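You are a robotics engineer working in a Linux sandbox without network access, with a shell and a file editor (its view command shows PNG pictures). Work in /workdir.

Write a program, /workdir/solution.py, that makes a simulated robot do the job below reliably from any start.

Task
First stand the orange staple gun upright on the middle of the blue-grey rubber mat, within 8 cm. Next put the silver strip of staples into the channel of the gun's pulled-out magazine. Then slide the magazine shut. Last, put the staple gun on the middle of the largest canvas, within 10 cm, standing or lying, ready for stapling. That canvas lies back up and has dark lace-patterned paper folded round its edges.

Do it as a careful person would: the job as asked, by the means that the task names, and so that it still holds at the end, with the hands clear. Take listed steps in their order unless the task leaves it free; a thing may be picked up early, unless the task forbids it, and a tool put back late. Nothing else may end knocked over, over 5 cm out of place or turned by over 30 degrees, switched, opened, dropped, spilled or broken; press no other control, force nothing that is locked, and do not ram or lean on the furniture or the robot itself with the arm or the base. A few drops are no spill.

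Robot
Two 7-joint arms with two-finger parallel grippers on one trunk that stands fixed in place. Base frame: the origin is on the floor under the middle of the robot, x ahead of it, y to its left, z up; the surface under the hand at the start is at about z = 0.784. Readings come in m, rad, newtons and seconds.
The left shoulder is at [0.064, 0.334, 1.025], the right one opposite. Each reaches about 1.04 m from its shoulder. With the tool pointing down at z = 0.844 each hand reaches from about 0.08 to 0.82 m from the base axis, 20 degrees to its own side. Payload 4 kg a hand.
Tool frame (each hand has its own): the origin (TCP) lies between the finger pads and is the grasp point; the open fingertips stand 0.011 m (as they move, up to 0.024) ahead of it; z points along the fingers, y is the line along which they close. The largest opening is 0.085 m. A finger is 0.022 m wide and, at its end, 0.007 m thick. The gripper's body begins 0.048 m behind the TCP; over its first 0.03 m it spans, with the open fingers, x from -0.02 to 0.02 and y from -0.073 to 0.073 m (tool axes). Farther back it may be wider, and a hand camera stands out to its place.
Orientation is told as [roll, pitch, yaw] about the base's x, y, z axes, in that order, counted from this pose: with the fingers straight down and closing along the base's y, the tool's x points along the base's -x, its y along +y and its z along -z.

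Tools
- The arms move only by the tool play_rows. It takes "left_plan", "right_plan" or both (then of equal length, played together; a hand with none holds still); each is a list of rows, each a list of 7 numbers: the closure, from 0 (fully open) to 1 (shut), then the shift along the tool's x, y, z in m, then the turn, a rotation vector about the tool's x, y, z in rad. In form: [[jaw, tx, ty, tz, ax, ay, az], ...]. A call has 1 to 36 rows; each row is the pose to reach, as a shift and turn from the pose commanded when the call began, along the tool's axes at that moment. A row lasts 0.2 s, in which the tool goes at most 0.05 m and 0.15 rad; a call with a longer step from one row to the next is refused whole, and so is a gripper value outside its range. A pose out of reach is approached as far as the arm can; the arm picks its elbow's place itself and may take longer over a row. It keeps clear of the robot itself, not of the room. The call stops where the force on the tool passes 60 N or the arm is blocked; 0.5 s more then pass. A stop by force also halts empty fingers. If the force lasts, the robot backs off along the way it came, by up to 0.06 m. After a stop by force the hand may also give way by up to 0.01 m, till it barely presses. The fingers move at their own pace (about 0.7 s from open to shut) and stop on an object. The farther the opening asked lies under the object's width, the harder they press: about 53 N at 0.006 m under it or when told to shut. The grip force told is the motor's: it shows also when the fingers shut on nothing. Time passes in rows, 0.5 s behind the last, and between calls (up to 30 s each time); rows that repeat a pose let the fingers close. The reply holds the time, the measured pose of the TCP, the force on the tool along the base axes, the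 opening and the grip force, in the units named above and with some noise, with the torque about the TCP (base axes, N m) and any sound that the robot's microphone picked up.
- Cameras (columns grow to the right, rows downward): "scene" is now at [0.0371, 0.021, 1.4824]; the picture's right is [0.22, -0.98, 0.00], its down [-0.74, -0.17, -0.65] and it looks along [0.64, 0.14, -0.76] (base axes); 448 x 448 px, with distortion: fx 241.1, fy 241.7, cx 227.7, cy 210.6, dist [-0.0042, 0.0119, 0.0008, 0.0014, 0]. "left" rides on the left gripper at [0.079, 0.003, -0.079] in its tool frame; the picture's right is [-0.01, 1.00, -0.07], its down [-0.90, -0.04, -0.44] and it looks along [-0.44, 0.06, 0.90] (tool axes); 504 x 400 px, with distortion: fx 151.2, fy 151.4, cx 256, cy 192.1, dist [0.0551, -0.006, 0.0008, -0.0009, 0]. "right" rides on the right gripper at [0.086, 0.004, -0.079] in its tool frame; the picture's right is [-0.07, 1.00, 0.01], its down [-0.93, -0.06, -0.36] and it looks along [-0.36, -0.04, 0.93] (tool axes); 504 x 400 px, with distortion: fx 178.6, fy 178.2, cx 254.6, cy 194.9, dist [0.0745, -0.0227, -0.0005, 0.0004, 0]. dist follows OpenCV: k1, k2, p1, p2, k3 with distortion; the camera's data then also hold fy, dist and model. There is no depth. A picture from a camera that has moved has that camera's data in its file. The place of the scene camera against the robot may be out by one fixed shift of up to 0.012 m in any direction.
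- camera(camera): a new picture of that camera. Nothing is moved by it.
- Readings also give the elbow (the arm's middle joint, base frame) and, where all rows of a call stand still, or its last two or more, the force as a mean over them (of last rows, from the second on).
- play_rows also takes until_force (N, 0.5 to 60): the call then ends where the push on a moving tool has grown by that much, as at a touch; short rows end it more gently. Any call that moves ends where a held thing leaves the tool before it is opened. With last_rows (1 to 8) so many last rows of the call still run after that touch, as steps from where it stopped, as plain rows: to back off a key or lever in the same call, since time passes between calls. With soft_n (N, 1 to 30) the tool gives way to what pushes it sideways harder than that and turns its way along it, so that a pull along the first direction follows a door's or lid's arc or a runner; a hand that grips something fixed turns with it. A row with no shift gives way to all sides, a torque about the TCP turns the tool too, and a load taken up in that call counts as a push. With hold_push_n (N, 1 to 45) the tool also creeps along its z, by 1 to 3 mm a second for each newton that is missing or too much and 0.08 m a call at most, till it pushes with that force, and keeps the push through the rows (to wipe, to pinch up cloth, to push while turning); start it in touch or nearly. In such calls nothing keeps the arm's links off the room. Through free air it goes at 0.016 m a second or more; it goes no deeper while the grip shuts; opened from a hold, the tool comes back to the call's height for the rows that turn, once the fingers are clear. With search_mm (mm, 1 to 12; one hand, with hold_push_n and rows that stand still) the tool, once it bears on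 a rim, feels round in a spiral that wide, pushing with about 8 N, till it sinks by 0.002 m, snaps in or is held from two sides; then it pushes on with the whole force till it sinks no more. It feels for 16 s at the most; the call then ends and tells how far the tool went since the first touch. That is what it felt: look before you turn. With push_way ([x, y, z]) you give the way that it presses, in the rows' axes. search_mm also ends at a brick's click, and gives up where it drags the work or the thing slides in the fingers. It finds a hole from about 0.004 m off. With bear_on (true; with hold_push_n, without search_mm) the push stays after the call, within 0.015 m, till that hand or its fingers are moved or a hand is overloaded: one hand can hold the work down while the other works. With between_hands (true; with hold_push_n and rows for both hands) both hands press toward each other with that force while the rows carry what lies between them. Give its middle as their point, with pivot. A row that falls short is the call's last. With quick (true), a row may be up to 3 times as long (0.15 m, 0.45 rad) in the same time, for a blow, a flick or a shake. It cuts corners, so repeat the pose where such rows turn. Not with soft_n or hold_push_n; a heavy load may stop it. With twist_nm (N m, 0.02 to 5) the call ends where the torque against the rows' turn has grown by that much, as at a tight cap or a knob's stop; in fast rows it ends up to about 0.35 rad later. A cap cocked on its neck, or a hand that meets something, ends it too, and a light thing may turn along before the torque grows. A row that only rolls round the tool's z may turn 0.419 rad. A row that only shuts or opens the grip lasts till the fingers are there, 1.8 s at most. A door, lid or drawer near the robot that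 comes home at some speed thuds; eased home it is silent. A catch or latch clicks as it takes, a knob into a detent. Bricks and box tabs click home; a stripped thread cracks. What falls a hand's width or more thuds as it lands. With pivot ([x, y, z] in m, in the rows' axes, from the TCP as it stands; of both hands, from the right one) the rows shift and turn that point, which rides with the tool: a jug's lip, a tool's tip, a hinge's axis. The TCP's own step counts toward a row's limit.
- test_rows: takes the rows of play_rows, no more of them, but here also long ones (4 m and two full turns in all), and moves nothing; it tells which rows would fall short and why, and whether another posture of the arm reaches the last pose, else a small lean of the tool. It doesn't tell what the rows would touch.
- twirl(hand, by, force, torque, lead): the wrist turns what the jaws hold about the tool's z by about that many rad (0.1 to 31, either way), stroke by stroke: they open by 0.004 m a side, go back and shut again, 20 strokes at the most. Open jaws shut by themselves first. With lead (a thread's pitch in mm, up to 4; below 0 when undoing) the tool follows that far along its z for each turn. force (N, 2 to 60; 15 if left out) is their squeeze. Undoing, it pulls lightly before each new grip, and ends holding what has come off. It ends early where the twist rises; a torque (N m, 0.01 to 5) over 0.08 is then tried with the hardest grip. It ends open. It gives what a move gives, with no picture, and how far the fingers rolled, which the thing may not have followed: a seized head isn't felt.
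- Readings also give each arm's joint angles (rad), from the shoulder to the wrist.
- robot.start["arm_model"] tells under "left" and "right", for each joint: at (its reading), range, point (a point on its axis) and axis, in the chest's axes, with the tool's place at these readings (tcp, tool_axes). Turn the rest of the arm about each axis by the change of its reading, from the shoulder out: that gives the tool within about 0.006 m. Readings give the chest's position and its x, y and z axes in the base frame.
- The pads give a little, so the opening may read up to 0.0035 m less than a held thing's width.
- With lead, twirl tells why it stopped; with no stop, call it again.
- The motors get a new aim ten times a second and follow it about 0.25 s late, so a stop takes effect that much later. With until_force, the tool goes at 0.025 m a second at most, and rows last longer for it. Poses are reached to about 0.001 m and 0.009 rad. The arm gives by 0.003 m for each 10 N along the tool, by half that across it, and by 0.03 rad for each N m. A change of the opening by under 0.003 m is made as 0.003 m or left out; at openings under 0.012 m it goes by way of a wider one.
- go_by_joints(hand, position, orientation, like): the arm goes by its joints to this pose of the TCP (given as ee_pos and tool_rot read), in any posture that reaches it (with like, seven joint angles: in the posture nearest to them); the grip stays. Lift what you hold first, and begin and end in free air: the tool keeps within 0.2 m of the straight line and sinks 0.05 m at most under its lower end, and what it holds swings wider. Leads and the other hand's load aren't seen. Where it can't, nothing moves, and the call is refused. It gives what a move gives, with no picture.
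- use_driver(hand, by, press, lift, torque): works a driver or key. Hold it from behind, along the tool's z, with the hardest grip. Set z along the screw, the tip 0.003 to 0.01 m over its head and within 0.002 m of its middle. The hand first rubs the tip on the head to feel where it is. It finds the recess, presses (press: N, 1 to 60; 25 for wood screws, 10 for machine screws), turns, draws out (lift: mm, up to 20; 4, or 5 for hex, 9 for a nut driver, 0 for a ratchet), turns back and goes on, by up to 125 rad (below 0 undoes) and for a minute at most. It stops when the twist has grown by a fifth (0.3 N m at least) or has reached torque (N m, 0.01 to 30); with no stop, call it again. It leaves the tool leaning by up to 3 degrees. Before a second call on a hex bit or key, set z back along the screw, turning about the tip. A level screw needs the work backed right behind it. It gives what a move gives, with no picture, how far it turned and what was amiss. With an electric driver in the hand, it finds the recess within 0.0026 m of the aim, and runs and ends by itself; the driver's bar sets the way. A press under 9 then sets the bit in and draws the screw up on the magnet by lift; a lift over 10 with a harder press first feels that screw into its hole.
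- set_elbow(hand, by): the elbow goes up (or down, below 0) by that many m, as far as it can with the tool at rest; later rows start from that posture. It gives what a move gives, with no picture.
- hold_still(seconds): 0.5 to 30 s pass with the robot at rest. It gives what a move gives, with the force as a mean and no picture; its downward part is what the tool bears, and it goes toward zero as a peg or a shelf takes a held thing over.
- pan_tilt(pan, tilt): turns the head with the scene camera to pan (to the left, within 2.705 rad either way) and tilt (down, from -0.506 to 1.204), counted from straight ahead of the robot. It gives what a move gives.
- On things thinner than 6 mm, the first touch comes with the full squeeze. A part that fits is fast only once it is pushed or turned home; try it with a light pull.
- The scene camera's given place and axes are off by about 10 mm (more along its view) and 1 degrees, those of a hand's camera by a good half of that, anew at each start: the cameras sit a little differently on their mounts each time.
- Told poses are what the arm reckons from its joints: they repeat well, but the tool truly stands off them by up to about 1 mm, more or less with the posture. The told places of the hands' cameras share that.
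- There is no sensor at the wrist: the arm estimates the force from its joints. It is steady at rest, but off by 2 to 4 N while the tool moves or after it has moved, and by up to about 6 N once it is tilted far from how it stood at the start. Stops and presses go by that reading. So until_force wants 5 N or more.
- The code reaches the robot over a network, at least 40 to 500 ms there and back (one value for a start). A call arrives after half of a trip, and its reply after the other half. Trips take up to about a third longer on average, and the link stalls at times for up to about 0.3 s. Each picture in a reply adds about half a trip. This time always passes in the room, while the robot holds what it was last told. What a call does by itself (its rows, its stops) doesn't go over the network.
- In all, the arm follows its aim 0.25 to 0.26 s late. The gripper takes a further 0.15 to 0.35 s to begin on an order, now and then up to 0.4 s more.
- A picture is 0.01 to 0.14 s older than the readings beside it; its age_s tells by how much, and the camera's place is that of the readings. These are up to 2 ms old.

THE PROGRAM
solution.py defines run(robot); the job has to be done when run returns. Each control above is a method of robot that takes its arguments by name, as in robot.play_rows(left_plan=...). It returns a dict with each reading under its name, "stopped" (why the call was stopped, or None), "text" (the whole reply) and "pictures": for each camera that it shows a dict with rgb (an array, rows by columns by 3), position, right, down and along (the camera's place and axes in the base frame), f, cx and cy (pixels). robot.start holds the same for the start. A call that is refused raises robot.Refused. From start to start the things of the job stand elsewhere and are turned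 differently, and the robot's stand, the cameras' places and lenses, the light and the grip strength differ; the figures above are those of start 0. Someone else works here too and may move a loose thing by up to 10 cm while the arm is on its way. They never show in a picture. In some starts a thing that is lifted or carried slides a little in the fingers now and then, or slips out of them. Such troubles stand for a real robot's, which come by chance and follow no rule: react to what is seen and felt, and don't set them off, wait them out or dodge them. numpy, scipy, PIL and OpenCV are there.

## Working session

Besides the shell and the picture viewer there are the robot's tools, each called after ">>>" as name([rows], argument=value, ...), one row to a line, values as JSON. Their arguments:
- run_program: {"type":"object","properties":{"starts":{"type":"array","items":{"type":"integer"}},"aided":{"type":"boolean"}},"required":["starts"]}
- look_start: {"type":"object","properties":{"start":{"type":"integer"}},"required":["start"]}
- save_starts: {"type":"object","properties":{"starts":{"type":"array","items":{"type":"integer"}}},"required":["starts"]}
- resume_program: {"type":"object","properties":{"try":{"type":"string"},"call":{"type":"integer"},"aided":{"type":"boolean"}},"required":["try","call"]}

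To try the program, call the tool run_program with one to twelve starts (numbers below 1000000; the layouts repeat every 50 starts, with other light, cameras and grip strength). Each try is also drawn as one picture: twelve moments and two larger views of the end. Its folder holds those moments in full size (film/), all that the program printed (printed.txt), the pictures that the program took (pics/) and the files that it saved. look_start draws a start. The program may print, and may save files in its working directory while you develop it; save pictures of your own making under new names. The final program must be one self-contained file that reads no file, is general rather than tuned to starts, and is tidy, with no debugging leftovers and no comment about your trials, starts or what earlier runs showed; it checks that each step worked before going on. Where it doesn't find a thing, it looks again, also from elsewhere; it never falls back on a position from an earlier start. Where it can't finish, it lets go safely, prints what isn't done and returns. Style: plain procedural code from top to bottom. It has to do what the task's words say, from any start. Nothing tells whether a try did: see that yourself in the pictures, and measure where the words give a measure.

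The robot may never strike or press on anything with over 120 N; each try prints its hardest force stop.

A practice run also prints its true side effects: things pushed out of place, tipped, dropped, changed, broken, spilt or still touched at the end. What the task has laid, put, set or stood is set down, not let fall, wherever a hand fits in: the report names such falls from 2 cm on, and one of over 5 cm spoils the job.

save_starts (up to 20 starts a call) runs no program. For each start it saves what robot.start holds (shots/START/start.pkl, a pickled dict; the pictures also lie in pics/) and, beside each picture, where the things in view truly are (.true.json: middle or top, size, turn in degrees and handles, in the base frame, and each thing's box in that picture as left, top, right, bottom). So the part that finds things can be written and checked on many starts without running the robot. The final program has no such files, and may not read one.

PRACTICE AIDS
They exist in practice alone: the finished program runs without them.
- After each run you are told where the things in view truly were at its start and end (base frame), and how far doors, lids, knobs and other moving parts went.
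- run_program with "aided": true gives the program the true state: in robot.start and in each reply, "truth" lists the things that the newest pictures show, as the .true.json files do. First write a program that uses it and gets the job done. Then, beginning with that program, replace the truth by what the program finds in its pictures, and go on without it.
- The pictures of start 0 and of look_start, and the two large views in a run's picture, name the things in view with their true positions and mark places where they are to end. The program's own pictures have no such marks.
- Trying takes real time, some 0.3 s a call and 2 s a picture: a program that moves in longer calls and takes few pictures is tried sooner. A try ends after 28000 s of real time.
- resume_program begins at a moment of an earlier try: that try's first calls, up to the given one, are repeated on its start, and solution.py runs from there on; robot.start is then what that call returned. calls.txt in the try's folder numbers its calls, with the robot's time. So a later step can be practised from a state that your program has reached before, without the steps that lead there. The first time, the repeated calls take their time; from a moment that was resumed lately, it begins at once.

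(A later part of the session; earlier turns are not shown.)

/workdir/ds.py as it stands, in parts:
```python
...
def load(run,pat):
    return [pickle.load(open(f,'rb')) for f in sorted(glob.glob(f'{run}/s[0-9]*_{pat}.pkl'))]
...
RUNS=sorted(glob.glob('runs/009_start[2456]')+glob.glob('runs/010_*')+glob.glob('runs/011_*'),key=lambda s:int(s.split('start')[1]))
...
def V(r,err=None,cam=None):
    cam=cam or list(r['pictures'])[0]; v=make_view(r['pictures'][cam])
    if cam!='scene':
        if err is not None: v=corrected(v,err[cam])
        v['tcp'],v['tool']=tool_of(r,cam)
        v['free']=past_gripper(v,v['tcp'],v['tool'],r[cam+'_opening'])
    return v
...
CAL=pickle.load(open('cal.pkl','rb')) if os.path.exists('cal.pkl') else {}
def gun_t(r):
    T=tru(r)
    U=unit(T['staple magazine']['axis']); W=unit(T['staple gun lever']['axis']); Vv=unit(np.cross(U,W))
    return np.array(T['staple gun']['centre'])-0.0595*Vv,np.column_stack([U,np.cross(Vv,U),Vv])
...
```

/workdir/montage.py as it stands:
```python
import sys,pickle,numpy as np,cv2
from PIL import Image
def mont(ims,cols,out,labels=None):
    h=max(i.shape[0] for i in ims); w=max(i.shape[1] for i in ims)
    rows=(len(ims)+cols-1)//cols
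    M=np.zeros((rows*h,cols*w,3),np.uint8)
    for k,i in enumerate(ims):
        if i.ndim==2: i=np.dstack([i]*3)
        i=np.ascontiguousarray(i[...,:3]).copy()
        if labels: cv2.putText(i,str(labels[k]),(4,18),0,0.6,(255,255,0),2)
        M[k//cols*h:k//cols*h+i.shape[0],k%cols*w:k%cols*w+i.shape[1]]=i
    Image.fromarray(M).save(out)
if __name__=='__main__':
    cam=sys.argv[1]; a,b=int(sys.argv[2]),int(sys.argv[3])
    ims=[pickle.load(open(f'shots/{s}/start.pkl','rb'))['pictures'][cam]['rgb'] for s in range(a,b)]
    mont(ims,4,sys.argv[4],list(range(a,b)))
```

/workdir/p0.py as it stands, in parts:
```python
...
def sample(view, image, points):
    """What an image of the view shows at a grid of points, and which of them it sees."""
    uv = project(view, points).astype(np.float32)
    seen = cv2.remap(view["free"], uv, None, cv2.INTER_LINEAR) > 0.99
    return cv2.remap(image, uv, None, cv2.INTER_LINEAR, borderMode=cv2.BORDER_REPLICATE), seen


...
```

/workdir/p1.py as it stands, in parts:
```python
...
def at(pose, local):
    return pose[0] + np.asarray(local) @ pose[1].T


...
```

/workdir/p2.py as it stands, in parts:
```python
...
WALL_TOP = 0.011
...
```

```bash
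cd /workdir && cat xlib.py xkin.py x7.py ds.py
```

```text
import pickle
import numpy as np
import cv2
from scipy.spatial.transform import Rotation as Rot
np.set_printoptions(precision=4, suppress=True, linewidth=200)
DOWN = np.diag([-1.0, 1.0, -1.0])
S = {}
def unit(v):
    v = np.asarray(v, float); return v / np.linalg.norm(v)
def rv(axis, a): return Rot.from_rotvec(unit(axis) * a).as_matrix()
def frame(z, x):
    z = unit(z); x = np.asarray(x, float); x = unit(x - z * (x @ z))
    return np.column_stack([x, np.cross(z, x), z])
def init(robot):
    S['robot'] = robot; S['r'] = robot.start; S['n'] = 0
    if 'left_ee_pos' not in robot.start: S['r'] = robot.hold_still(seconds=0.5)
    S['jaw'] = {h: (1.0 if S['r'][h + '_finger_force'] > 5 else float(np.clip(1 - S['r'][h + '_opening'] / 0.085, 0, 1))) for h in ('left', 'right')}
def pose(h):
    r = S['r']
    return np.array(r[h + '_ee_pos']), Rot.from_euler('xyz', r[h + '_tool_rot']).as_matrix() @ DOWN
def rows_to(h, p, R, jaw=None, step=0.04, turn=0.13):
    p0, R0 = pose(h)
    if p is None: p = p0
    if R is None: R = R0
    if jaw is None: jaw = S['jaw'][h]
    d = R0.T @ (np.array(p) - p0); w = Rot.from_matrix(R0.T @ R).as_rotvec()
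    n = int(max(1, np.ceil(np.linalg.norm(d) / step), np.ceil(np.linalg.norm(w) / turn)))
    return [[float(jaw)] + list(map(float, d * k / n)) + list(map(float, w * k / n)) for k in range(1, n + 1)]
def move(h, p=None, R=None, jaw=None, step=0.04, turn=0.13, **kw):
    if p is None: p = pose(h)[0]
    if R is None: R = pose(h)[1]
    while True:
        rows = rows_to(h, p, R, jaw, step, turn)
        S['jaw'][h] = rows[0][0]
        r = S['r'] = S['robot'].play_rows(**{h + '_plan': rows[:36]}, **kw)
        if len(rows) <= 36 or r['stopped']: break
    q, Q = pose(h)
    print('move', h, 't', r['time_s'], q, 'err', q - p, round(float(Rot.from_matrix(Q.T @ R).magnitude()), 4), 'F', r[h + '_ft_force'], 'T', r[h + '_wrist_torque'], 'open', r[h + '_opening'], r[h + '_finger_force'], (r['stopped'] or '')[:70], r.get('sound'), r[h+'_joint angles'])
    return r
def grip(h, jaw):
    S['jaw'][h] = jaw
    r = S['r'] = S['robot'].play_rows(**{h + '_plan': [[jaw, 0, 0, 0, 0, 0, 0]]})
    print('grip', h, r[h + '_opening'], r[h + '_finger_force'], r[h + '_ft_force'], r['stopped'], pose(h)[0])
    return r
def shot(cam, name=None):
    r = dict(S['r']); r.update(S['robot'].camera(camera=cam))
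    S['n'] += 1
    pickle.dump(r, open('s%02d_%s.pkl' % (S['n'], name or cam), 'wb'))
    return r
def things(r):
    t = r['truth']
    if isinstance(t, dict): t = t.get('things', t)
    return {x['name']: x for x in t}
def rot(axis, a):
    x, y, z = axis
    K = np.array([[0, -z, y], [z, 0, -x], [-y, x, 0]])
    return np.eye(3) + np.sin(a) * K + (1 - np.cos(a)) * K @ K
def load_arms(start):
    c = np.array(start['chest position']); S['arm'] = {}
    for h, m in start['arm_model'].items():
        S['arm'][h] = dict(at=np.array(m['at']), lim=np.array(m['range']), pt=np.array(m['point']) + c,
            ax=np.array([unit(a) for a in m['axis']]), tcp=np.array(m['tcp']) + c, R=np.array(m['tool_axes']).T)
def fk(h, q):
    m = S['arm'][h]; R = np.eye(3); t = np.zeros(3); P = []; A = []
    for i in range(7):
        p = R @ m['pt'][i] + t; P.append(p); A.append(R @ m['ax'][i])
        R = R @ rot(m['ax'][i], q[i] - m['at'][i]); t = p - R @ m['pt'][i]
    return R @ m['tcp'] + t, R @ m['R'], np.array(P), np.array(A)
def ik(h, p, R, q0, it=60):
    lim = S['arm'][h]['lim']; q = np.array(q0, float)
    for _ in range(it):
        t, Q, P, A = fk(h, q)
        e = np.r_[p - t, 0.3 * cv2.Rodrigues(R @ Q.T)[0].ravel()]
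        if np.linalg.norm(e) < 2e-4: return q
        J = np.vstack([np.cross(A, t - P).T, 0.3 * A.T])
        d = J.T @ np.linalg.solve(J @ J.T + 1e-4 * np.eye(6), e)
        q = np.clip(q + d * min(1, 0.5 / np.abs(d).max()), lim[:, 0], lim[:, 1])
    return None
def byj(h, p, R, like=None):
    kw = {} if like is None else dict(like=[float(x) for x in like])
    r = S['r'] = S['robot'].go_by_joints(hand=h, position=[float(x) for x in p], orientation=[float(x) for x in Rot.from_matrix(R @ DOWN).as_euler('xyz')], **kw)
    print('byj', r['time_s'], pose(h)[0] - p, like, r[h + '_joint angles'], r['stopped'], r[h + '_elbow'], r[h + '_ft_force'], r[h + '_wrist_torque'])
def tell(pic=False):
    T = things(shot('scene') if pic else S['r'])
    g, m, l = T.get('staple gun', {}), T.get('staple magazine', {}), T.get('staple gun lever', {})
    print('    gun', g.get('centre'), g.get('tilt'), 'U', m.get('axis'), 'W', l.get('axis'), 'mag', m.get('now'), [x for x in S['r']['text'].split('\n') if 'heard' in x])
    return T
Z = np.array([0, 0, 1.])
def head(a): return np.array([np.cos(np.radians(a)), np.sin(np.radians(a)), 0])
def view(h, at, dist, az, tilt, name):
    x = head(az); t = np.radians(tilt)
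    R = frame(-np.cos(t) * Z + np.sin(t) * x, x)
    p = np.array(at) - R @ (np.array([0.08, 0, -0.078]) + dist * unit([-0.14, 0, 1]))
    move(h, p, R); return shot(h, name)
def gun_true():
    S['r'] = S['robot'].hold_still(seconds=0.5); T = things(S['r'])
    U = unit(T['staple magazine']['axis']); W = unit(T['staple gun lever']['axis']); V = unit(np.cross(U, W))
    return np.array(T['staple gun']['centre']) - 0.0595 * V, U, V, np.cross(V, U)
def rel(h, d, **kw):
    R = pose(h)[1]; d = R.T @ d; n = int(np.ceil(np.linalg.norm(d) / 0.005))
    r = S['r'] = S['robot'].play_rows(**{h + '_plan': [[S['jaw'][h], *map(float, d * k / n), 0, 0, 0] for k in range(1, n + 1)]}, **kw)
    print('rel', pose(h)[0], r[h + '_ft_force'], r['right_ft_force'], r['stopped'])
def inhand(h='right'):
    if 'left the tool' in (S['r']['stopped'] or ''): print('SLIPPED OUT', h)
    p, R = pose(h)
    if h == 'right':
        o, U, V, W = gun_true(); print('  INHAND', R.T @ (o - p), R.T @ U, R.T @ V, S['r'][h + '_opening'])
    else:
        s = things(S['r']).get('strip of staples'); print('  INHAND strip', s and (R.T @ (s['centre'] - p), s['tilt']), S['r'][h + '_opening'])
    if S['r'][h + '_opening'] < 0.005:
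        print('LOST'); S['robot'].hold_still(seconds=1); shot(h, 'lost'); tell(True); raise StopIteration
def job(robot):
    init(robot); load_arms(robot.start); pickle.dump(robot.start, open('start.pkl', 'wb'))
    T = things(robot.start); tz = T['iron rest']['top'][2] - 0.006
    g = np.array(T['staple gun']['centre']); cv = np.array(T['large canvas']['centre'])
    R = frame(-Z, head(0))
    p = np.array([0.38, 0.34, 1.02]); byj('left', p, R, ik('left', p, R, [0, .4, 0, 1.6, 0, 1.2, 0]))
    p = np.array([0.42, -0.34, 1.02]); byj('right', p, R, ik('right', p, R, [0, .4, 0, 1.6, 0, 1.2, 0]))
    S['r'] = robot.pan_tilt(pan=0, tilt=0.9); shot('scene', 'scene')
    view('left', [0.45, 0.17, 0.784], 0.25, -80, 0, 'L'); view('left', [0.36, 0.28, 0.784], 0.25, 0, -15, 'L'); view('left', [0.58, 0.25, 0.784], 0.25, 0, 25, 'L')
    view('left', [0.45, 0.2, 0.784], 0.25, 90, -15, 'L'); view('left', [0.42, 0.38, 0.784], 0.25, 90, 20, 'L')
    move('left', [0.35, 0.5, 1.0], frame(-Z, head(90)))
    view('right', cv, 0.38, 15, 35, 'C')
    c = g * [1, 1, 0] + [-0.03, 0.02, 0.784]
    view('right', c, 0.24, 80, 0, 'R'); view('right', c, 0.24, 0, 25, 'R'); view('right', c, 0.22, 0, -15, 'R'); view('right', c, 0.22, -80, 15, 'R')
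    for k in range(3):
        o, U, V, W = gun_true(); a = np.radians(25)
        R = frame(-W, -(np.cos(a) * U - np.sin(a) * V)); p = o + 0.008 * U + 0.090 * V + 0.013 * W
        move('right', p + 0.045 * W, R, jaw=0.48); shot('right', 'pregrasp')
        if np.linalg.norm(gun_true()[0] - o) < 0.004: break
        print('GUN MOVED')
    move('right', p, R, until_force=10); grip('right', 1.0); inhand()
    move('right', p + [0, 0, 0.04], R, step=0.02); inhand()
    move('right', p + [0, 0, 0.085], rv(U, -np.pi / 4) @ R); inhand()
    Rs = np.column_stack([head(90), Z, head(180)]) @ np.column_stack([U, V, W]).T @ R
    m = np.array(things(S['r'])['iron rest']['top']); m[0] = max(m[0], 0.39)
    move('right', [0.55, max(-0.1, m[1] - 0.1), tz + 0.135], Rs); inhand()
    q = m + [-0.013, 0.008, 0.09]
    move('right', q + 0.025 * Z, Rs); shot('right', 'held'); inhand()
    move('right', q - 0.01 * Z, Rs, until_force=7, step=0.003); inhand()
    grip('right', 0.48); p = pose('right')[0] - 0.05 * Rs[:, 2]
    move('right', p, Rs, step=0.02); shot('right', 'stood'); tell()
    move('right', [p[0], max(p[1], -0.02), p[2] + 0.18], Rs)
    p = np.array([0.7, -0.2, 1.1]); byj('right', p, Rs, ik('right', p, Rs, [0.5, 0.6, 0, 2.1, -0.5, -1.2, -0.9]))
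    p = np.array([0.65, -0.34, 1.08]); R = frame([1, 0, -1], [1, -1, 1]); byj('right', p, R, ik('right', p, R, [0, 0.3, 0, 1.8, 0, 0.2, -0.6]))
    p = np.array([0.5, -0.36, 1.05]); R = frame(-Z, head(90)); byj('right', p, R, ik('right', p, R, [-0.9, 0.57, -1.43, 1.59, 0.56, 1.48, 1.02]))
    shot('right', 'nose0'); tell(True)
    a = np.radians(22)
    for k in range(3):
        o, U, V, W = gun_true()
        R = frame(np.cos(a) * U - np.sin(a) * Z, Z); g = o - 0.068 * U + 0.065 * Z
        if k == 0:
            p = g - 0.12 * R[:, 2] + 0.05 * Z; byj('right', p, R, ik('right', p, R, [-0.59, 1.4, -1.4, 1.8, 0.96, 0.67, 0.83])); shot('right', 'nose1')
        move('right', g - 0.07 * R[:, 2], R, jaw=0.2); shot('right', 'nose2')
        if np.linalg.norm(gun_true()[0] - o) < 0.004: break
        print('STANDING GUN MOVED')
    move('right', g, R, until_force=10); grip('right', 1.0); shot('right', 'nose3'); inhand()
    o, U, V, W = gun_true()
    move('left', o + 0.2 * U + 0.19 * Z, frame(-Z, U)); shot('left', 'gunL1')
    move('left', o + 0.16 * U + 0.08 * Z, frame(-Z, U)); shot('left', 'gunL2')
    for attempt in range(3):
      try:
        T = tell(True); s0 = None
        for k in range(3):
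            s = T['strip of staples']; d = head(s['yaw'] + 90); print(s); s = np.array(s['centre'])
            if s0 is not None and np.linalg.norm(s - s0) < 0.003: break
            if s0 is not None: print('STRIP MOVED')
            if d @ head(60) < 0: d = -d
            L = frame(-Z, d); s0 = s
            move('left', s + 0.1 * Z - 0.02 * d, L, jaw=0.68); shot('left', 'strip1')
            move('left', s + 0.045 * Z, L); shot('left', 'strip2'); S['r'] = robot.hold_still(seconds=0.5); T = things(S['r'])
        move('left', s + 0.01 * Z, L, step=0.002, until_force=6); p = pose('left')[0]
        move('left', p + 0.004 * Z, L); grip('left', 1.0); inhand('left')
        move('left', p + 0.04 * Z, L, step=0.02); shot('left', 'strip3'); inhand('left')
        o, U, V, W = gun_true(); c = np.array(things(S['r'])['staple channel']['top']) + 0.006 * U; L = frame(-Z, U)
        move('left', c + 0.09 * U + 0.058 * Z, L, step=0.03); inhand('left')
        move('left', c + 0.058 * Z, L, step=0.02); shot('left', 'ch1'); inhand('left')
        c = np.array(things(S['r'])['staple channel']['top']) + 0.006 * U
        move('left', c + 0.042 * Z, L); move('left', c + 0.042 * Z, L); shot('left', 'ch2'); inhand('left')
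        break
      except StopIteration: pass
    move('left', c + 0.02 * Z, L, step=0.001, until_force=5); shot('left', 'ch3'); inhand('left')
    grip('left', 0.76); move('left', c + 0.07 * Z, L, jaw=0.5); print('STRIP IN', c, things(shot('left', 'ch4'))['strip of staples'])
    o, U, V, W = gun_true()
    L = frame(-np.cos(a) * Z - np.sin(a) * U, U); edge = 0.024 * L[:, 2] - 0.011 * L[:, 0]
    move('left', o + 0.22 * U + 0.05 * Z - edge, L, jaw=1.0); move('left', o + 0.22 * U + 0.014 * Z - edge, L)
    rel('left', -0.11 * U); tell()
    rel('left', 0.03 * U)
    move('left', o + 0.17 * U + 0.06 * Z, L, jaw=0.3); shot('left', 'shut')
    move('left', [0.35, 0.5, 1.0], frame(-Z, U))
    p, _ = pose('right'); move('right', p + 0.04 * Z, R, step=0.02); inhand()
    sh = np.array([0.064, -0.334, p[2] + 0.04]); d = (cv - sh) * [1, 1, 0]; r = min(0.925, np.linalg.norm(d) - 0.068); d = unit(d)
    R = rv(Z, np.arctan2(d[1], d[0]) - np.arctan2(U[1], U[0])) @ R
    move('right', sh + min(r, 0.75) * d, R, step=0.02); shot('right', 'way'); shot('scene', 'wayS'); inhand()
    S['r'] = robot.set_elbow(hand='right', by=1.02 - S['r']['right_elbow'][2]); print(S['r']['right_elbow'])
    move('right', sh + r * d, R, step=0.015); shot('right', 'over'); inhand()
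    move('right', sh + r * d - 0.06 * Z, R, step=0.003, until_force=7); inhand()
    grip('right', 0.35); move('right', pose('right')[0] - 0.08 * R[:, 2], R, step=0.02); shot('right', 'done'); tell(True)
def run(robot):
    try: job(robot)
    except StopIteration: pass
    robot.pan_tilt(pan=0, tilt=-0.5)
    if pose('left')[0][1] > 0.45: move('left', [0.1, 0.7, 1.1], frame(-Z, head(90)))
    print(' ' * 2600)
import pickle,glob,numpy as np
np.set_printoptions(precision=4, suppress=True, linewidth=200)
def load(run,pat):
    return [pickle.load(open(f,'rb')) for f in sorted(glob.glob(f'{run}/s[0-9]*_{pat}.pkl'))]
def tru(r):
    t=r['truth']; t=t.get('things',t) if isinstance(t,dict) else t
    return {x['name']:x for x in t}
def start(run): return pickle.load(open(run+'/start.pkl','rb'))
RUNS=sorted(glob.glob('runs/009_start[2456]')+glob.glob('runs/010_*')+glob.glob('runs/011_*'),key=lambda s:int(s.split('start')[1]))
import re,time
exec(open('/workdir/p0.py').read())
def tool_of(r,h): return np.array(r[h+'_ee_pos']),Rotation.from_euler('xyz',r[h+'_tool_rot']).as_matrix()@DOWN
def V(r,err=None,cam=None):
    cam=cam or list(r['pictures'])[0]; v=make_view(r['pictures'][cam])
    if cam!='scene':
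        if err is not None: v=corrected(v,err[cam])
        v['tcp'],v['tool']=tool_of(r,cam)
        v['free']=past_gripper(v,v['tcp'],v['tool'],r[cam+'_opening'])
    return v
def table_true(run):
    return tru(start(run))['strip of staples']['foot_top_z'][0]
import os
CAL=pickle.load(open('cal.pkl','rb')) if os.path.exists('cal.pkl') else {}
def gun_t(r):
    T=tru(r)
    U=unit(T['staple magazine']['axis']); W=unit(T['staple gun lever']['axis']); Vv=unit(np.cross(U,W))
    return np.array(T['staple gun']['centre'])-0.0595*Vv,np.column_stack([U,np.cross(Vv,U),Vv])
exec(open('/workdir/p1.py').read())
from montage import mont
def draw_gun(v,pose):
    im=v['rgb'].copy()
    for m,c in ((v['orange'],(0,0,255)),(v['free']>0,(255,255,0)))+(((prism(v,pose,[BODY,HOLE]),(0,255,0)),) if pose else ()):
        im[m&~shrink(m,3)]=c
    return im
def perr(p,t):
    if p is None: return np.ones(6)*999
    return np.r_[(at(p,GUN_MIDDLE)-at(t,GUN_MIDDLE))@t[1]*1000,np.degrees(turn_of(t[1].T@p[1]))]
exec(open('/workdir/p2.py').read())
```

```bash
cd /workdir && cat t14.py t5.py montage.py mk.py tr.py && ls runs && ls runs/011_start12
```

```text
from ds import *
def ang(a,b,m): return (np.degrees(a)-b+m/2)%m-m/2
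rng=np.random.default_rng(1)
def hide(v):
    P=np.array([[x,y,z] for x in(-.035,.033) for y in (-.0065,.0065) for z in (.02,.028)])
    cv2.fillConvexPoly(v['free'],cv2.convexHull(np.round(project(v,v['tcp']+P@v['tool'].T)).astype(np.int32)),0)
for run in RUNS:
    T=tru(start(run)); z=CAL[run]['leftz']; o=run[14:]; t=time.time()
    for pat,half in (('L',0.32),('strip1',0.15),('strip[12]',0.03)):
        rs=load(run,pat)[{'L':0,'strip1':-1}.get(pat,-2):]
        if not rs: continue
        m=tru(rs[-1] if pat!='L' else rs[0]).get('strip of staples',T['strip of staples']); c=np.array([0.5,0.28,z+0.008]) if pat=='L' else flat(m['centre'])+(z+.008)*Z
        F=find_strips([V(r,CAL[run]) for r in rs],c,half,2); p,a,s=F[0]
        o+=' |%s %.0f %.2f/%.2f'%(np.round((p-m['centre'])[:2]*1000),ang(a,m['yaw']+90,180),s,F[1][2])
    if load(run,'gunL2'):
        r=load(run,'gunL2')[0]; t=gun_t(r); g=(t[0]+flat(rng.normal(0,0.002,2)),turn(Z*rng.normal(0,0.02))@t[1])
        g,s=centre_on_channel(V(r,CAL[run]),g,0.012,0.06); lat=lambda g:(at(g,[.15,0,0])-at(t,[.15,0,0]))@t[1][:,1]*1000
        o+='  CH %.1f %.1fdeg (%.2f)'%(lat(g),perr(g,t)[5],s)
        for pat in ('ch1','ch2','ch4'):
            v=V(load(run,pat)[0],CAL[run]); 
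            if pat!='ch4': hide(v)
            h,s=centre_on_channel(v,g,0.006,0); o+=' %.1f (%.2f)'%(lat(h)-lat(g),s)
    print(o)
from ds import *
import sys
bad=[];names=[]; rng=np.random.default_rng(0)
a=np.radians(25); HANDLE=(np.array([0.008,0.013,0.09]),axes(-Y,np.array([-np.cos(a),0,np.sin(a)])))
a=np.radians(22); HEADG=(np.array([-0.068,0,0.065]),axes(np.array([np.cos(a),0,-np.sin(a)]),Z))
for spec in sys.argv[1:]:
    pat,i,mode=spec.split(':'); E=[];Sc=[];t0=time.time()
    for run in RUNS:
        rs=load(run,pat)
        if not rs or (run.startswith('runs/009') and pat[:4]=='nose') or (run.endswith('t11') and pat not in('R','pregrasp')): continue
        r=rs[int(i)]
        try: t=gun_t(r)
        except KeyError: continue
        v=V(r,CAL[run]); mark_orange(v)
        if mode=='s': p,s=search_gun(v,CAL[run]['rightz'])
        elif mode=='g': p,s=fit_resting_gun(v,(t[0]+flat(rng.normal(0,0.005,2)),turn(Z*rng.normal(0,0.04))@t[1]))
        else:
            G=HANDLE if mode=='h' else HEADG; M=v['tool']@G[1].T; g=(v['tcp']-M@G[0],M)
            p,s=fit_gun(v,g,[0.008,0.008,0.003,0.15,0.08,0.15] if mode=='h' else [0.004,0.001,0.004,0.01,0.3,0.01],G[0]+0.005*G[1][:,2])
        e=perr(p,t)
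        if np.abs(e[:3]).max()>6 or np.abs(e[3:]).max()>5: print('  bad',run,spec,np.round(e,1),round(s,2)); bad.append(draw_gun(v,p)); names.append(run[9:]+spec)
        else: E.append(e);Sc.append(s)
    print(spec,len(E),'mean',np.round(np.mean(E,0),1),'sd',np.round(np.std(E,0),1),'score min %.2f med %.2f'%(min(Sc or [0]),np.median(Sc)),'%.1fs'%((time.time()-t0)/len(RUNS)))
if bad: mont(bad[:6],3,'v/a.png',names[:6])
import sys,pickle,numpy as np,cv2
from PIL import Image
def mont(ims,cols,out,labels=None):
    h=max(i.shape[0] for i in ims); w=max(i.shape[1] for i in ims)
    rows=(len(ims)+cols-1)//cols
    M=np.zeros((rows*h,cols*w,3),np.uint8)
    for k,i in enumerate(ims):
        if i.ndim==2: i=np.dstack([i]*3)
        i=np.ascontiguousarray(i[...,:3]).copy()
        if labels: cv2.putText(i,str(labels[k]),(4,18),0,0.6,(255,255,0),2)
        M[k//cols*h:k//cols*h+i.shape[0],k%cols*w:k%cols*w+i.shape[1]]=i
    Image.fromarray(M).save(out)
if __name__=='__main__':
    cam=sys.argv[1]; a,b=int(sys.argv[2]),int(sys.argv[3])
    ims=[pickle.load(open(f'shots/{s}/start.pkl','rb'))['pictures'][cam]['rgb'] for s in range(a,b)]
    mont(ims,4,sys.argv[4],list(range(a,b)))
import sys,glob,pickle,numpy as np,cv2
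from montage import mont
out,cols,sc=sys.argv[1],int(sys.argv[2]),float(sys.argv[3]); a=sys.argv[4:]; box=None
if ',' in a[0]: box=list(map(int,a.pop(0).split(',')))
ims=[]
for f in a:
    r=pickle.load(open(f,'rb')); im=(list(r['pictures'].values())[0] if 'pictures' in r else r)['rgb']
    if box: im=im[box[1]:box[3],box[0]:box[2]]
    ims.append(cv2.resize(im,None,fx=sc,fy=sc,interpolation=cv2.INTER_CUBIC if sc>=1 else cv2.INTER_AREA))
mont(ims,cols,out,[f.replace('runs/','').replace('start','')[:-4] for f in a])
import json,glob
def truth(s):
    T={}
    for f in glob.glob(f'/workdir/shots/{s}/pics/*.true.json'):
        for t in json.load(open(f))['things']: T[t['name']]=t
    return T
if __name__=='__main__':
  import numpy as np
  for s in range(40):
    T=truth(s)
    g=T['staple gun'];m=T['staple magazine'];l=T['staple gun lever'];st=T['strip of staples'];c=T['large canvas'];r=T['silicone iron rest']
    print(s,'G',g['centre'],g['size'],g['tilt'],'mag',round(np.degrees(np.arctan2(m['axis'][1],m['axis'][0]))),m['now'],'lev',l['axis'][2],'| S',st['centre'],st['size'][1],st['yaw'],st['tilt'],'| M',r['centre'][:2],r['yaw'],'| C',c['centre'][:2],c['yaw'],c['size'][0])
003_start0
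004_start0
005_start0
006_start0
007_start0
008_start0
009_start1
009_start2
009_start3
009_start4
009_start5
009_start6
010_start1
010_start10
010_start3
010_start7
010_start8
010_start9
011_start11
011_start12
011_start13
011_start14
011_start15
011_start16
011_start17
011_start18
011_start19
011_start20
011_start21
011_start22
calls.txt
film
film.png
pics
printed.txt
s01_scene.pkl
s02_L.pkl
s03_L.pkl
s04_L.pkl
s05_L.pkl
s06_L.pkl
s07_C.pkl
s08_R.pkl
s09_R.pkl
s10_R.pkl
s11_R.pkl
s12_pregrasp.pkl
s13_held.pkl
s14_stood.pkl
s15_nose0.pkl
s16_scene.pkl
s17_nose1.pkl
s18_nose2.pkl
s19_nose3.pkl
s20_gunL1.pkl
s21_gunL2.pkl
s22_scene.pkl
s23_strip1.pkl
s24_strip2.pkl
s25_strip3.pkl
s26_ch1.pkl
s27_ch2.pkl
s28_ch3.pkl
s29_ch4.pkl
s30_shut.pkl
s31_way.pkl
s32_wayS.pkl
s33_over.pkl
s34_done.pkl
s35_scene.pkl
solution.py
start.pkl
```

```bash
cd /workdir && cut -c1-230 runs/011_start12/printed.txt | head -120
```

```text
byj 7.5 [0.     0.0001 0.0001] [-0.0357  0.0656 -0.      1.8804 -0.      1.1956  0.0356] [-0.014, 0.066, 0.023, 1.878, -0.002, 1.199, 0.037] None [0.0882, 0.3361, 1.4451] [0.7, -0.2, -0.6] [0.15, 0.2, 0.06]
byj 15.2 [-0.0004 -0.0004 -0.0001] [-0.0315  0.1572  0.0004  1.7739 -0.0001  1.2104  0.032 ] [-0.08, 0.159, -0.054, 1.773, 0.007, 1.211, 0.026] None [0.126, -0.341, 1.4399] [-1.5, 1.9, 1.4] [-0.21, -0.12, 0.04]
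move left t 19.6 [0.4422 0.2144 0.9536] err [ 0.0001 -0.0002  0.    ] 0.0068 F [1.2, 0.4, 0.1] T [-0.05, 0.35, 0.06] open 0.0851 0.0  None [0.099, 0.328, -0.257, 1.792, 0.101, 1.031, 1.004]
move left t 22.7 [0.3598 0.2803 0.9594] err [-0.0003  0.0003 -0.0001] 0.01 F [1.3, 0.0, -1.1] T [0.26, 0.09, 0.03] open 0.0851 0.1  None [0.15, 0.29, 0.035, 1.854, -0.047, 1.265, -0.099]
move left t 24.8 [0.4677 0.249  0.9192] err [ 0.0005 -0.001   0.0007] 0.0078 F [0.2, -0.8, -1.0] T [0.22, 0.04, 0.27] open 0.0851 0.0  None [0.386, 0.195, 0.122, 2.232, 0.3, 0.305, -0.531]
move left t 28.4 [0.4504 0.2008 0.9593] err [ 0.0004  0.0007 -0.0002] 0.0072 F [0.4, -0.2, 0.7] T [0.25, 0.13, 0.19] open 0.0851 0.0  None [0.319, 0.304, 0.26, 1.84, -0.407, 1.021, -1.428]
move left t 30.5 [0.4195 0.2791 0.9287] err [-0.0005 -0.0003  0.0008] 0.0046 F [2.1, 2.0, -0.4] T [-0.2, 0.2, 0.22] open 0.0851 0.0  None [0.71, 0.37, 0.403, 1.908, 0.218, 1.014, -2.023]
move left t 32.9 [0.3494 0.5003 1.0009] err [-0.0006  0.0003  0.0009] 0.0072 F [2.2, -0.1, 0.0] T [0.16, 0.29, -0.01] open 0.0851 0.0  None [0.037, 0.122, 0.641, 1.904, -0.075, 1.138, -0.941]
move right t 36.1 [ 0.663  -0.1099  1.0194] err [ 0.0009 -0.0018 -0.0003] 0.0021 F [-0.3, 0.9, 1.4] T [-0.3, 0.14, -0.15] open 0.0851 0.0  None [0.337, 0.445, -0.066, 1.56, 0.201, 0.538, -0.267]
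move right t 39.7 [ 0.454  -0.3246  0.9433] err [ 0.0001  0.0014 -0.0004] 0.0065 F [-1.4, -0.9, 0.6] T [0.11, -0.14, 0.06] open 0.0851 0.1  None [-0.351, 0.358, -0.475, 1.822, 0.187, 1.004, 1.196]
move right t 43.6 [ 0.3518 -0.2796  0.9093] err [-0.0004  0.0004  0.0003] 0.0063 F [0.9, 0.8, 0.5] T [-0.1, 0.14, 0.02] open 0.0851 0.1  None [-0.195, -0.023, -0.475, 2.536, 0.48, 0.234, -0.723]
move right t 46.0 [ 0.4507 -0.279   0.932 ] err [0.0003 0.001  0.0001] 0.0113 F [-0.5, -0.3, 0.1] T [-0.06, -0.13, -0.08] open 0.0851 0.1  None [-0.159, 0.548, -0.4, 1.59, 0.145, 1.307, -0.269]
move right t 49.2 [ 0.4477 -0.1981  0.906 ] err [ 0.0003 -0.0008 -0.0003] 0.0057 F [-0.4, -0.5, 0.2] T [0.05, 0.05, -0.1] open 0.0851 0.0  None [0.536, 0.454, 0.031, 1.799, 0.286, 0.993, -2.072]
move right t 52.6 [ 0.5232 -0.2963  0.8544] err [-0.0006 -0.0005  0.0007] 0.008 F [-1.4, 0.1, 0.2] T [-0.11, -0.1, -0.12] open 0.0445 0.0  None [0.009, 0.592, -0.094, 1.717, 0.073, 0.841, -1.395]
move right t 56.4 [ 0.5229 -0.2948  0.8084] err [-0.0005  0.0009 -0.0003] 0.0065 F [-0.5, -0.9, 0.6] T [0.1, -0.03, -0.01] open 0.0439 0.1  None [0.019, 0.674, -0.082, 1.749, 0.079, 0.735, -1.395]
grip right 0.0259 21.3 [0.2, 1.1, 0.7] None [ 0.523  -0.295   0.8087]
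  INHAND [-0.03    0.0859  0.0132] [-0.909  -0.4168  0.004 ] [ 0.4168 -0.909  -0.0029] 0.0259
move right t 60.6 [ 0.5236 -0.2965  0.8487] err [ 0.0002 -0.0008  0.    ] 0.007 F [-0.5, -0.2, -5.4] T [-0.15, -0.14, -0.12] open 0.0259 20.4  None [-0.005, 0.606, -0.115, 1.719, 0.093, 0.833, -1.412]
  INHAND [-0.0284  0.085   0.0124] [-0.9127 -0.4086  0.0068] [ 0.4085 -0.9127 -0.0084] 0.0259
move right t 64.0 [ 0.5229 -0.2954  0.8934] err [-0.0005  0.0003 -0.0003] 0.004 F [1.3, 0.5, -4.6] T [-0.19, 0.21, -0.13] open 0.0259 21.0  None [0.808, 0.463, 0.763, 2.464, 0.188, -0.431, -1.681]
  INHAND [-0.0289  0.0858  0.0132] [-0.9118 -0.4105  0.004 ] [ 0.4105 -0.9118 -0.0079] 0.0259
move right t 68.2 [0.5508 0.0064 0.9169] err [ 0.0008 -0.0016 -0.0001] 0.0037 F [0.3, 2.5, -1.9] T [-0.11, 0.73, -0.22] open 0.0259 20.4  None [1.724, 1.347, 0.951, 2.058, -1.199, -0.7, -1.494]
  INHAND [-0.0286  0.0864  0.0131] [-0.9147 -0.4041  0.0087] [ 0.404  -0.9147 -0.0133] 0.0259
move right t 72.8 [0.396  0.1175 0.9017] err [ 0.      0.0015 -0.0013] 0.0034 F [1.0, 3.9, -1.4] T [-0.03, 0.73, -0.45] open 0.0259 20.4  None [1.665, 1.131, 0.229, 1.805, -1.611, -1.372, -0.913]
  INHAND [-0.0286  0.0862  0.0133] [-0.9139 -0.4059  0.0095] [ 0.4058 -0.9139 -0.0069] 0.0259
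move right t 77.0 [0.3969 0.1162 0.8789] err [0.0009 0.0002 0.0109] 0.0126 F [0.6, 1.0, 0.9] T [-0.07, 0.6, -0.13] open 0.0259 21.2 stopped in row 11 (right hand): the force on the tool changed by as mu None [1.662, 1.19, 0.225, 1
  INHAND [-0.0284  0.0855  0.0129] [-0.9135 -0.4069 -0.0046] [ 0.4069 -0.9135 -0.0008] 0.0259
grip right 0.0445 0.1 [1.0, 3.2, 3.4] None [0.3958 0.1166 0.878 ]
move right t 81.4 [0.3455 0.1164 0.8786] err [-0.0003 -0.0002  0.0006] 0.0028 F [1.7, 3.3, 4.1] T [0.05, 0.74, -0.26] open 0.0445 0.1  None [1.677, 1.175, 0.079, 1.784, -1.656, -1.515, -0.942]
    gun [0.41, 0.107, 0.848] 0 U [0.01, 1.0, 0.0] W [-1.0, 0.01, 0.0] mag 0.095 []
move right t 83.3 [0.3459 0.116  1.0578] err [ 0.0001 -0.0006 -0.0002] 0.0039 F [2.3, 2.3, 2.1] T [-0.18, 0.53, -0.16] open 0.0445 0.0  None [1.606, 0.757, -0.023, 1.861, -1.607, -1.607, -0.611]
byj 87.6 [ 0.0003 -0.0006 -0.0006] [ 0.3883  0.5486  0.0237  2.1481 -0.4046 -1.1533 -0.9757] [0.384, 0.548, 0.021, 2.147, -0.401, -1.15, -0.972] None [0.266, -0.2531, 1.3838] [1.9, 2.5, 4.3] [-0.09, 0.93, -0.16]
byj 92.7 [-0.0004 -0.0002 -0.0003] [-0.0693  0.2131 -0.0467  1.8099 -0.0297  0.3336 -0.5637] [-0.087, 0.213, -0.068, 1.813, -0.017, 0.328, -0.578] None [0.1482, -0.3431, 1.4359] [0.4, 0.4, 1.9] [-0.21, 0.41, -0.13]
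byj 98.3 [ 0.0002 -0.0006 -0.0006] [-0.7986  0.6508 -1.3401  1.428   0.631   1.5468  1.0683] [-0.791, 0.63, -1.299, 1.428, 0.604, 1.529, 1.094] None [0.2229, -0.51, 1.3691] [-1.2, 0.6, 0.5] [-0.05, 0.01, -0.09]
    gun [0.41, 0.107, 0.848] 0 U [0.01, 1.0, 0.0] W [-1.0, 0.01, 0.0] mag 0.095 []
byj 103.9 [-0.0001  0.0002  0.0002] [-0.8835  1.4709 -1.5799  2.1657  0.8238  0.4321  0.7205] [-0.883, 1.456, -1.571, 2.166, 0.799, 0.424, 0.742] None [0.3161, -0.6602, 1.0788] [-1.1, 1.5, 1.3] [-0.27, -0.02, -0.11]
move right t 105.4 [ 0.4081 -0.0257  0.8795] err [-0.0006  0.0002 -0.0002] 0.0087 F [-1.7, 1.6, -0.1] T [-0.21, -0.15, -0.07] open 0.0684 0.1  None [-0.731, 1.497, -1.332, 2.168, 0.934, 0.185, 0.752]
move right t 110.2 [0.4094 0.0389 0.853 ] err [ 0.0001 -0.0001 -0.0005] 0.0066 F [-1.3, -0.1, 0.2] T [-0.05, -0.17, -0.03] open 0.0684 0.1  None [-0.494, 1.408, -1.14, 2.133, 0.925, -0.094, 0.71]
grip right 0.0275 20.8 [-2.0, -0.9, -0.2] None [0.4095 0.0393 0.8532]
  INHAND [-0.0354  0.0005  0.0859] [0.3707 0.0071 0.9287] [ 0.9287  0.0019 -0.3707] 0.0275
move left t 117.0 [0.4148 0.3069 0.9782] err [-0.0002  0.0009 -0.0003] 0.0055 F [0.7, 0.6, -0.5] T [0.1, 0.2, 0.19] open 0.0851 0.1  None [0.394, 0.192, 0.401, 1.89, -0.091, 1.079, -1.506]
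move left t 118.6 [0.4146 0.2664 0.8688] err [0.0004 0.0004 0.0003] 0.0037 F [1.1, -0.2, 0.0] T [0.18, 0.29, 0.19] open 0.0851 0.1  None [0.436, 0.384, 0.337, 2.061, -0.182, 0.726, -1.536]
    gun [0.411, 0.106, 0.848] 0 U [0.02, 1.0, 0.0] W [-1.0, 0.02, 0.0] mag 0.095 []
{'name': 'strip of staples', 'centre': [0.467, 0.326, 0.786], 'size': [0.011, 0.06, 0.008], 'yaw': -131.0, 'tilt': 0, 'foot_top_z': [0.782, 0.79]}
move left t 121.9 [0.482  0.3115 0.8863] err [-0.0001 -0.0014  0.0003] 0.0066 F [1.3, -0.3, -0.4] T [0.25, 0.32, 0.08] open 0.0272 0.0  None [0.449, 0.492, 0.576, 1.852, -0.337, 0.89, -2.138]
move left t 123.2 [0.4665 0.3262 0.8302] err [-0.0005  0.0002 -0.0008] 0.0037 F [0.9, 1.1, -0.8] T [0.04, 0.13, 0.17] open 0.0272 0.1  None [0.377, 0.567, 0.522, 1.962, -0.414, 0.717, -2.03]
{'name': 'strip of staples', 'centre': [0.467, 0.326, 0.786], 'size': [0.011, 0.06, 0.008], 'yaw': -131.0, 'tilt': 0, 'foot_top_z': [0.782, 0.79]}
move left t 128.3 [0.4672 0.3262 0.8059] err [0.0002 0.0002 0.0099] 0.0057 F [1.1, 0.2, 0.3] T [0.05, 0.2, 0.17] open 0.0272 0.0 stopped in row 16 (left hand): the force on the tool changed by as muc None [0.347, 0.616, 0.487, 1.9
move left t 129.1 [0.4671 0.3261 0.8102] err [-0.0001 -0.0001  0.0003] 0.0037 F [0.7, 0.0, 0.1] T [0.1, -0.12, -0.08] open 0.0272 0.0  None [0.351, 0.607, 0.494, 1.976, -0.454, 0.668, -2.0]
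grip left 0.0112 21.4 [0.7, 0.0, -0.2] None [0.4672 0.3261 0.81  ]
  INHAND strip (array([-0.0007,  0.0005,  0.024 ]), 0) 0.0112
move left t 131.6 [0.4666 0.3265 0.8462] err [-0.0006  0.0003  0.0003] 0.0058 F [0.8, 0.1, 0.3] T [0.03, 0.21, 0.03] open 0.0112 21.2  None [0.391, 0.539, 0.546, 1.944, -0.396, 0.768, -2.049]
  INHAND strip (array([-0.0007, -0.    ,  0.0242]), 0) 0.0112
move left t 135.1 [0.4158 0.3481 0.8488] err [-0.0001  0.0001 -0.0002] 0.0059 F [1.8, 0.7, -0.1] T [0.18, 0.1, 0.07] open 0.0112 20.8  None [0.187, 0.417, 0.318, 2.101, -0.213, 0.651, -1.271]
  INHAND strip (array([-0.    ,  0.0002,  0.0238]), 0) 0.0112
move left t 136.7 [0.4146 0.2581 0.8489] err [ 0.0005  0.0001 -0.0001] 0.0066 F [0.3, 3.0, -0.5] T [0.1, 0.05, 0.08] open 0.0112 20.8  None [0.435, 0.426, 0.316, 2.086, -0.215, 0.658, -1.532]
  INHAND strip (array([-0.0001,  0.0003,  0.0239]), 0) 0.0112
move left t 137.8 [0.4144 0.257  0.8336] err [0.0003 0.     0.0006] 0.0125 F [1.5, 1.8, 0.8] T [-0.07, 0.13, 0.13] open 0.0112 20.5  None [0.408, 0.463, 0.291, 2.093, -0.241, 0.623, -1.496]
move left t 138.7 [0.4146 0.2577 0.8331] err [0.0005 0.0007 0.0001] 0.0042 F [2.0, 3.1, 1.1] T [-0.26, 0.1, 0.26] open 0.0112 20.8  None [0.419, 0.461, 0.298, 2.098, -0.234, 0.611, -1.508]
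  INHAND strip (array([-0.0006,  0.0004,  0.0241]), 0) 0.0112
move left t 142.4 [0.4146 0.2573 0.823 ] err [0.0005 0.0003 0.012 ] 0.0066 F [0.2, 1.4, 0.9] T [-0.05, -0.11, 0.07] open 0.0112 21.1 stopped in row 14 (left hand): the force on the tool changed by as muc None [0.412, 0.483, 0.286,
  INHAND strip (array([-0.0002,  0.0004,  0.024 ]), 0) 0.0112
grip left 0.0209 0.0 [0.1, 3.1, 0.1] None [0.4143 0.2573 0.8234]
move left t 145.2 [0.4134 0.2559 0.8602] err [-0.0007 -0.0011 -0.0008] 0.0148 F [2.0, -0.1, -1.1] T [0.07, 0.28, 0.03] open 0.0428 0.0  None [0.475, 0.407, 0.342, 2.065, -0.185, 0.703, -1.564]
STRIP IN [0.4141 0.257  0.791 ] {'name': 'strip of staples', 'centre': [0.415, 0.257, 0.795], 'size': [0.011, 0.06, 0.008], 'yaw': 179.0, 'tilt': 0, 'foot_top_z': [0.791, 0.799]}
move left t 148.6 [0.4153 0.3427 0.8567] err [-0.0005 -0.0004  0.0001] 0.0036 F [0.2, -0.9, -0.1] T [0.32, -0.1, 0.19] open 0.0 17.3  None [-0.365, 0.48, -0.023, 2.033, -0.48, 0.827, -0.841]
move left t 149.6 [0.4162 0.3436 0.8208] err [0.0004 0.0005 0.0002] 0.0057 F [0.2, -1.1, 0.4] T [0.31, 0.07, 0.13] open 0.0 17.4  None [-0.379, 0.565, -0.038, 2.058, -0.52, 0.731, -0.784]
rel [0.4142 0.2332 0.8208] [0.9, -0.5, 0.2] [-0.9, -1.2, 1.7] None
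    gun [0.411, 0.104, 0.848] 0 U [0.02, 1.0, 0.0] W [-1.0, 0.02, 0.0] mag 0.0 ['heard: click']
rel [0.4149 0.2637 0.8207] [-0.5, -2.4, 0.3] [-0.2, -0.5, 2.5] None
move left t 158.0 [0.4141 0.2734 0.8484] err [-0.0003 -0.0006 -0.0001] 0.0028 F [-0.9, -1.2, -0.1] T [0.23, -0.03, 0.11] open 0.0592 0.0  None [-0.209, 0.473, -0.052, 2.1, -0.555, 0.719, -0.941]
move left t 161.2 [0.352  0.5    0.9994] err [ 0.002   0.     -0.0006] 0.0074 F [0.3, 0.5, -1.0] T [0.15, 0.0, 0.2] open 0.0592 0.2  None [-0.33, 0.127, 0.234, 1.883, -0.037, 1.14, -0.972]
move right t 162.5 [0.4101 0.0375 0.8931] err [-0.0005  0.      0.0003] 0.0078 F [-1.1, -0.3, -4.7] T [-0.49, -0.1, -0.2] open 0.0275 20.2  None [-0.515, 1.325, -1.225, 2.145, 0.876, -0.037, 0.658]
  INHAND [-0.0353 -0.0002  0.0868] [ 0.3698 -0.0061  0.9291] [ 0.9291  0.0007 -0.3698] 0.0275
move right t 168.3 [ 0.7719 -0.0837  0.8913] err [ 0.0004  0.0015 -0.0015] 0.0161 F [0.7, 2.2, -2.9] T [-0.6, 0.8, -0.05] open 0.0275 20.5  None [-0.073, 1.011, -0.623, 1.775, -0.197, -0.754, 0.635]
  INHAND [-0.0346  0.0007  0.0861] [0.3715 0.0038 0.9284] [ 0.9284 -0.0044 -0.3715] 0.0275
[0.449, -0.4921, 1.032]
move right t 174.0 [ 0.7841 -0.0799  0.8931] err [-0.0007  0.0007  0.0003] 0.0086 F [0.9, 2.3, -2.4] T [-0.5, 0.78, -0.1] open 0.0275 20.9  None [-0.351, 1.562, -1.473, 1.717, -0.391, -1.023, 1.702]
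  INHAND [-0.0355  0.0004  0.0863] [0.3707 0.0045 0.9288] [ 0.9288 -0.0046 -0.3706] 0.0275
move right t 179.7 [ 0.7856 -0.0803  0.8487] err [0.0008 0.0003 0.0159] 0.0129 F [1.3, 1.8, 1.0] T [-0.47, 0.74, -0.03] open 0.0275 20.9 stopped in row 18 (right hand): the force on the tool changed by as mu None [-0.351, 1.656, -
  INHAND [-0.0369 -0.0013  0.0849] [0.3633 0.0003 0.9317] [ 0.9317  0.004  -0.3633] 0.0275
grip right 0.0553 0.1 [0.7, 1.2, 2.9] None [ 0.7848 -0.08    0.8491]
move right t 183.8 [ 0.7153 -0.1062  0.879 ] err [ 0.0002 -0.0009 -0.0001] 0.0033 F [1.7, 2.4, 2.0] T [-0.38, 0.53, -0.09] open 0.0553 0.0  None [-0.436, 1.602, -1.45, 1.976, -0.295, -1.189, 1.618]
    gun [0.847, -0.057, 0.843] 0 U [0.94, 0.34, 0.0] W [-0.34, 0.94, 0.0] mag 0.0 []
move left t 188.7 [0.0991 0.7003 1.0996] err [-0.0009  0.0003 -0.0004] 0.0027 F [0.5, -0.6, -1.1] T [0.01, 0.23, -0.03] open 0.0592 0.0  None [-0.902, 0.154, 0.679, 1.548, -0.096, 1.477, 0.012]
                                                                                                                                                                                                                                      
```

```bash
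cd /workdir && rm -f v/*.png && R=runs/011_start12 && python3 mk.py v/a.png 3 1.0 $R/s21_gunL2.pkl $R/s26_ch1.pkl $R/s29_ch4.pkl $R/s30_shut.pkl $R/s31_way.pkl $R/s18_nose2.pkl
```

```text
(no output)
```

View /workdir/v/a.png

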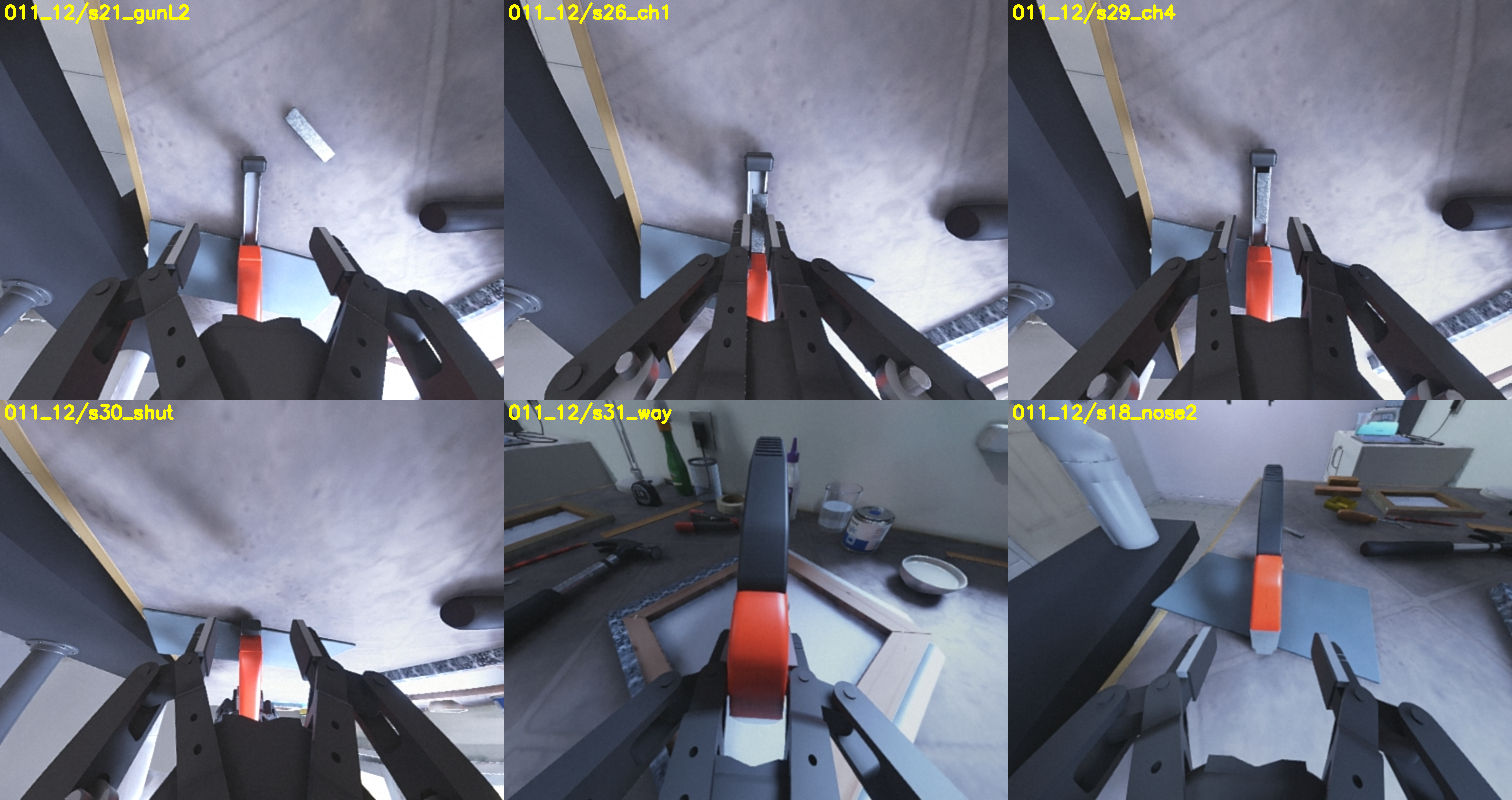

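```bash
cd /workdir && cat > t15.py <<'EOF'
from ds import *
import sys
ims=[];names=[]
for pat in sys.argv[1:]:
  for run in RUNS:
    rs=load(run,pat)
    if not rs or not load(run,'gunL2'): continue
    r=rs[0]
    try: t=gun_t(r)
    except KeyError: continue
    v=V(r,CAL[run])
    u,w=np.meshgrid(np.arange(0.215,0.09,-0.0004),np.arange(0.016,-0.0161,-0.0004),indexing='ij')
    im,seen=sample(v,v['rgb'],at(t,np.stack([u,w,0*u+WALL_TOP],-1)))
    for k in (20,60): im[::10,k]=(255,0,0)
    eye=(v['pos']-t[0])@t[1]
    ims.append(im); names.append('%s %.0f'%(run[14:],eye[1]*1000))
mont(ims,len(ims)//len(sys.argv[1:]),'v/a.png',names)
EOF
python3 t15.py gunL2 ch1 ch4
```

```text
(no output)
```

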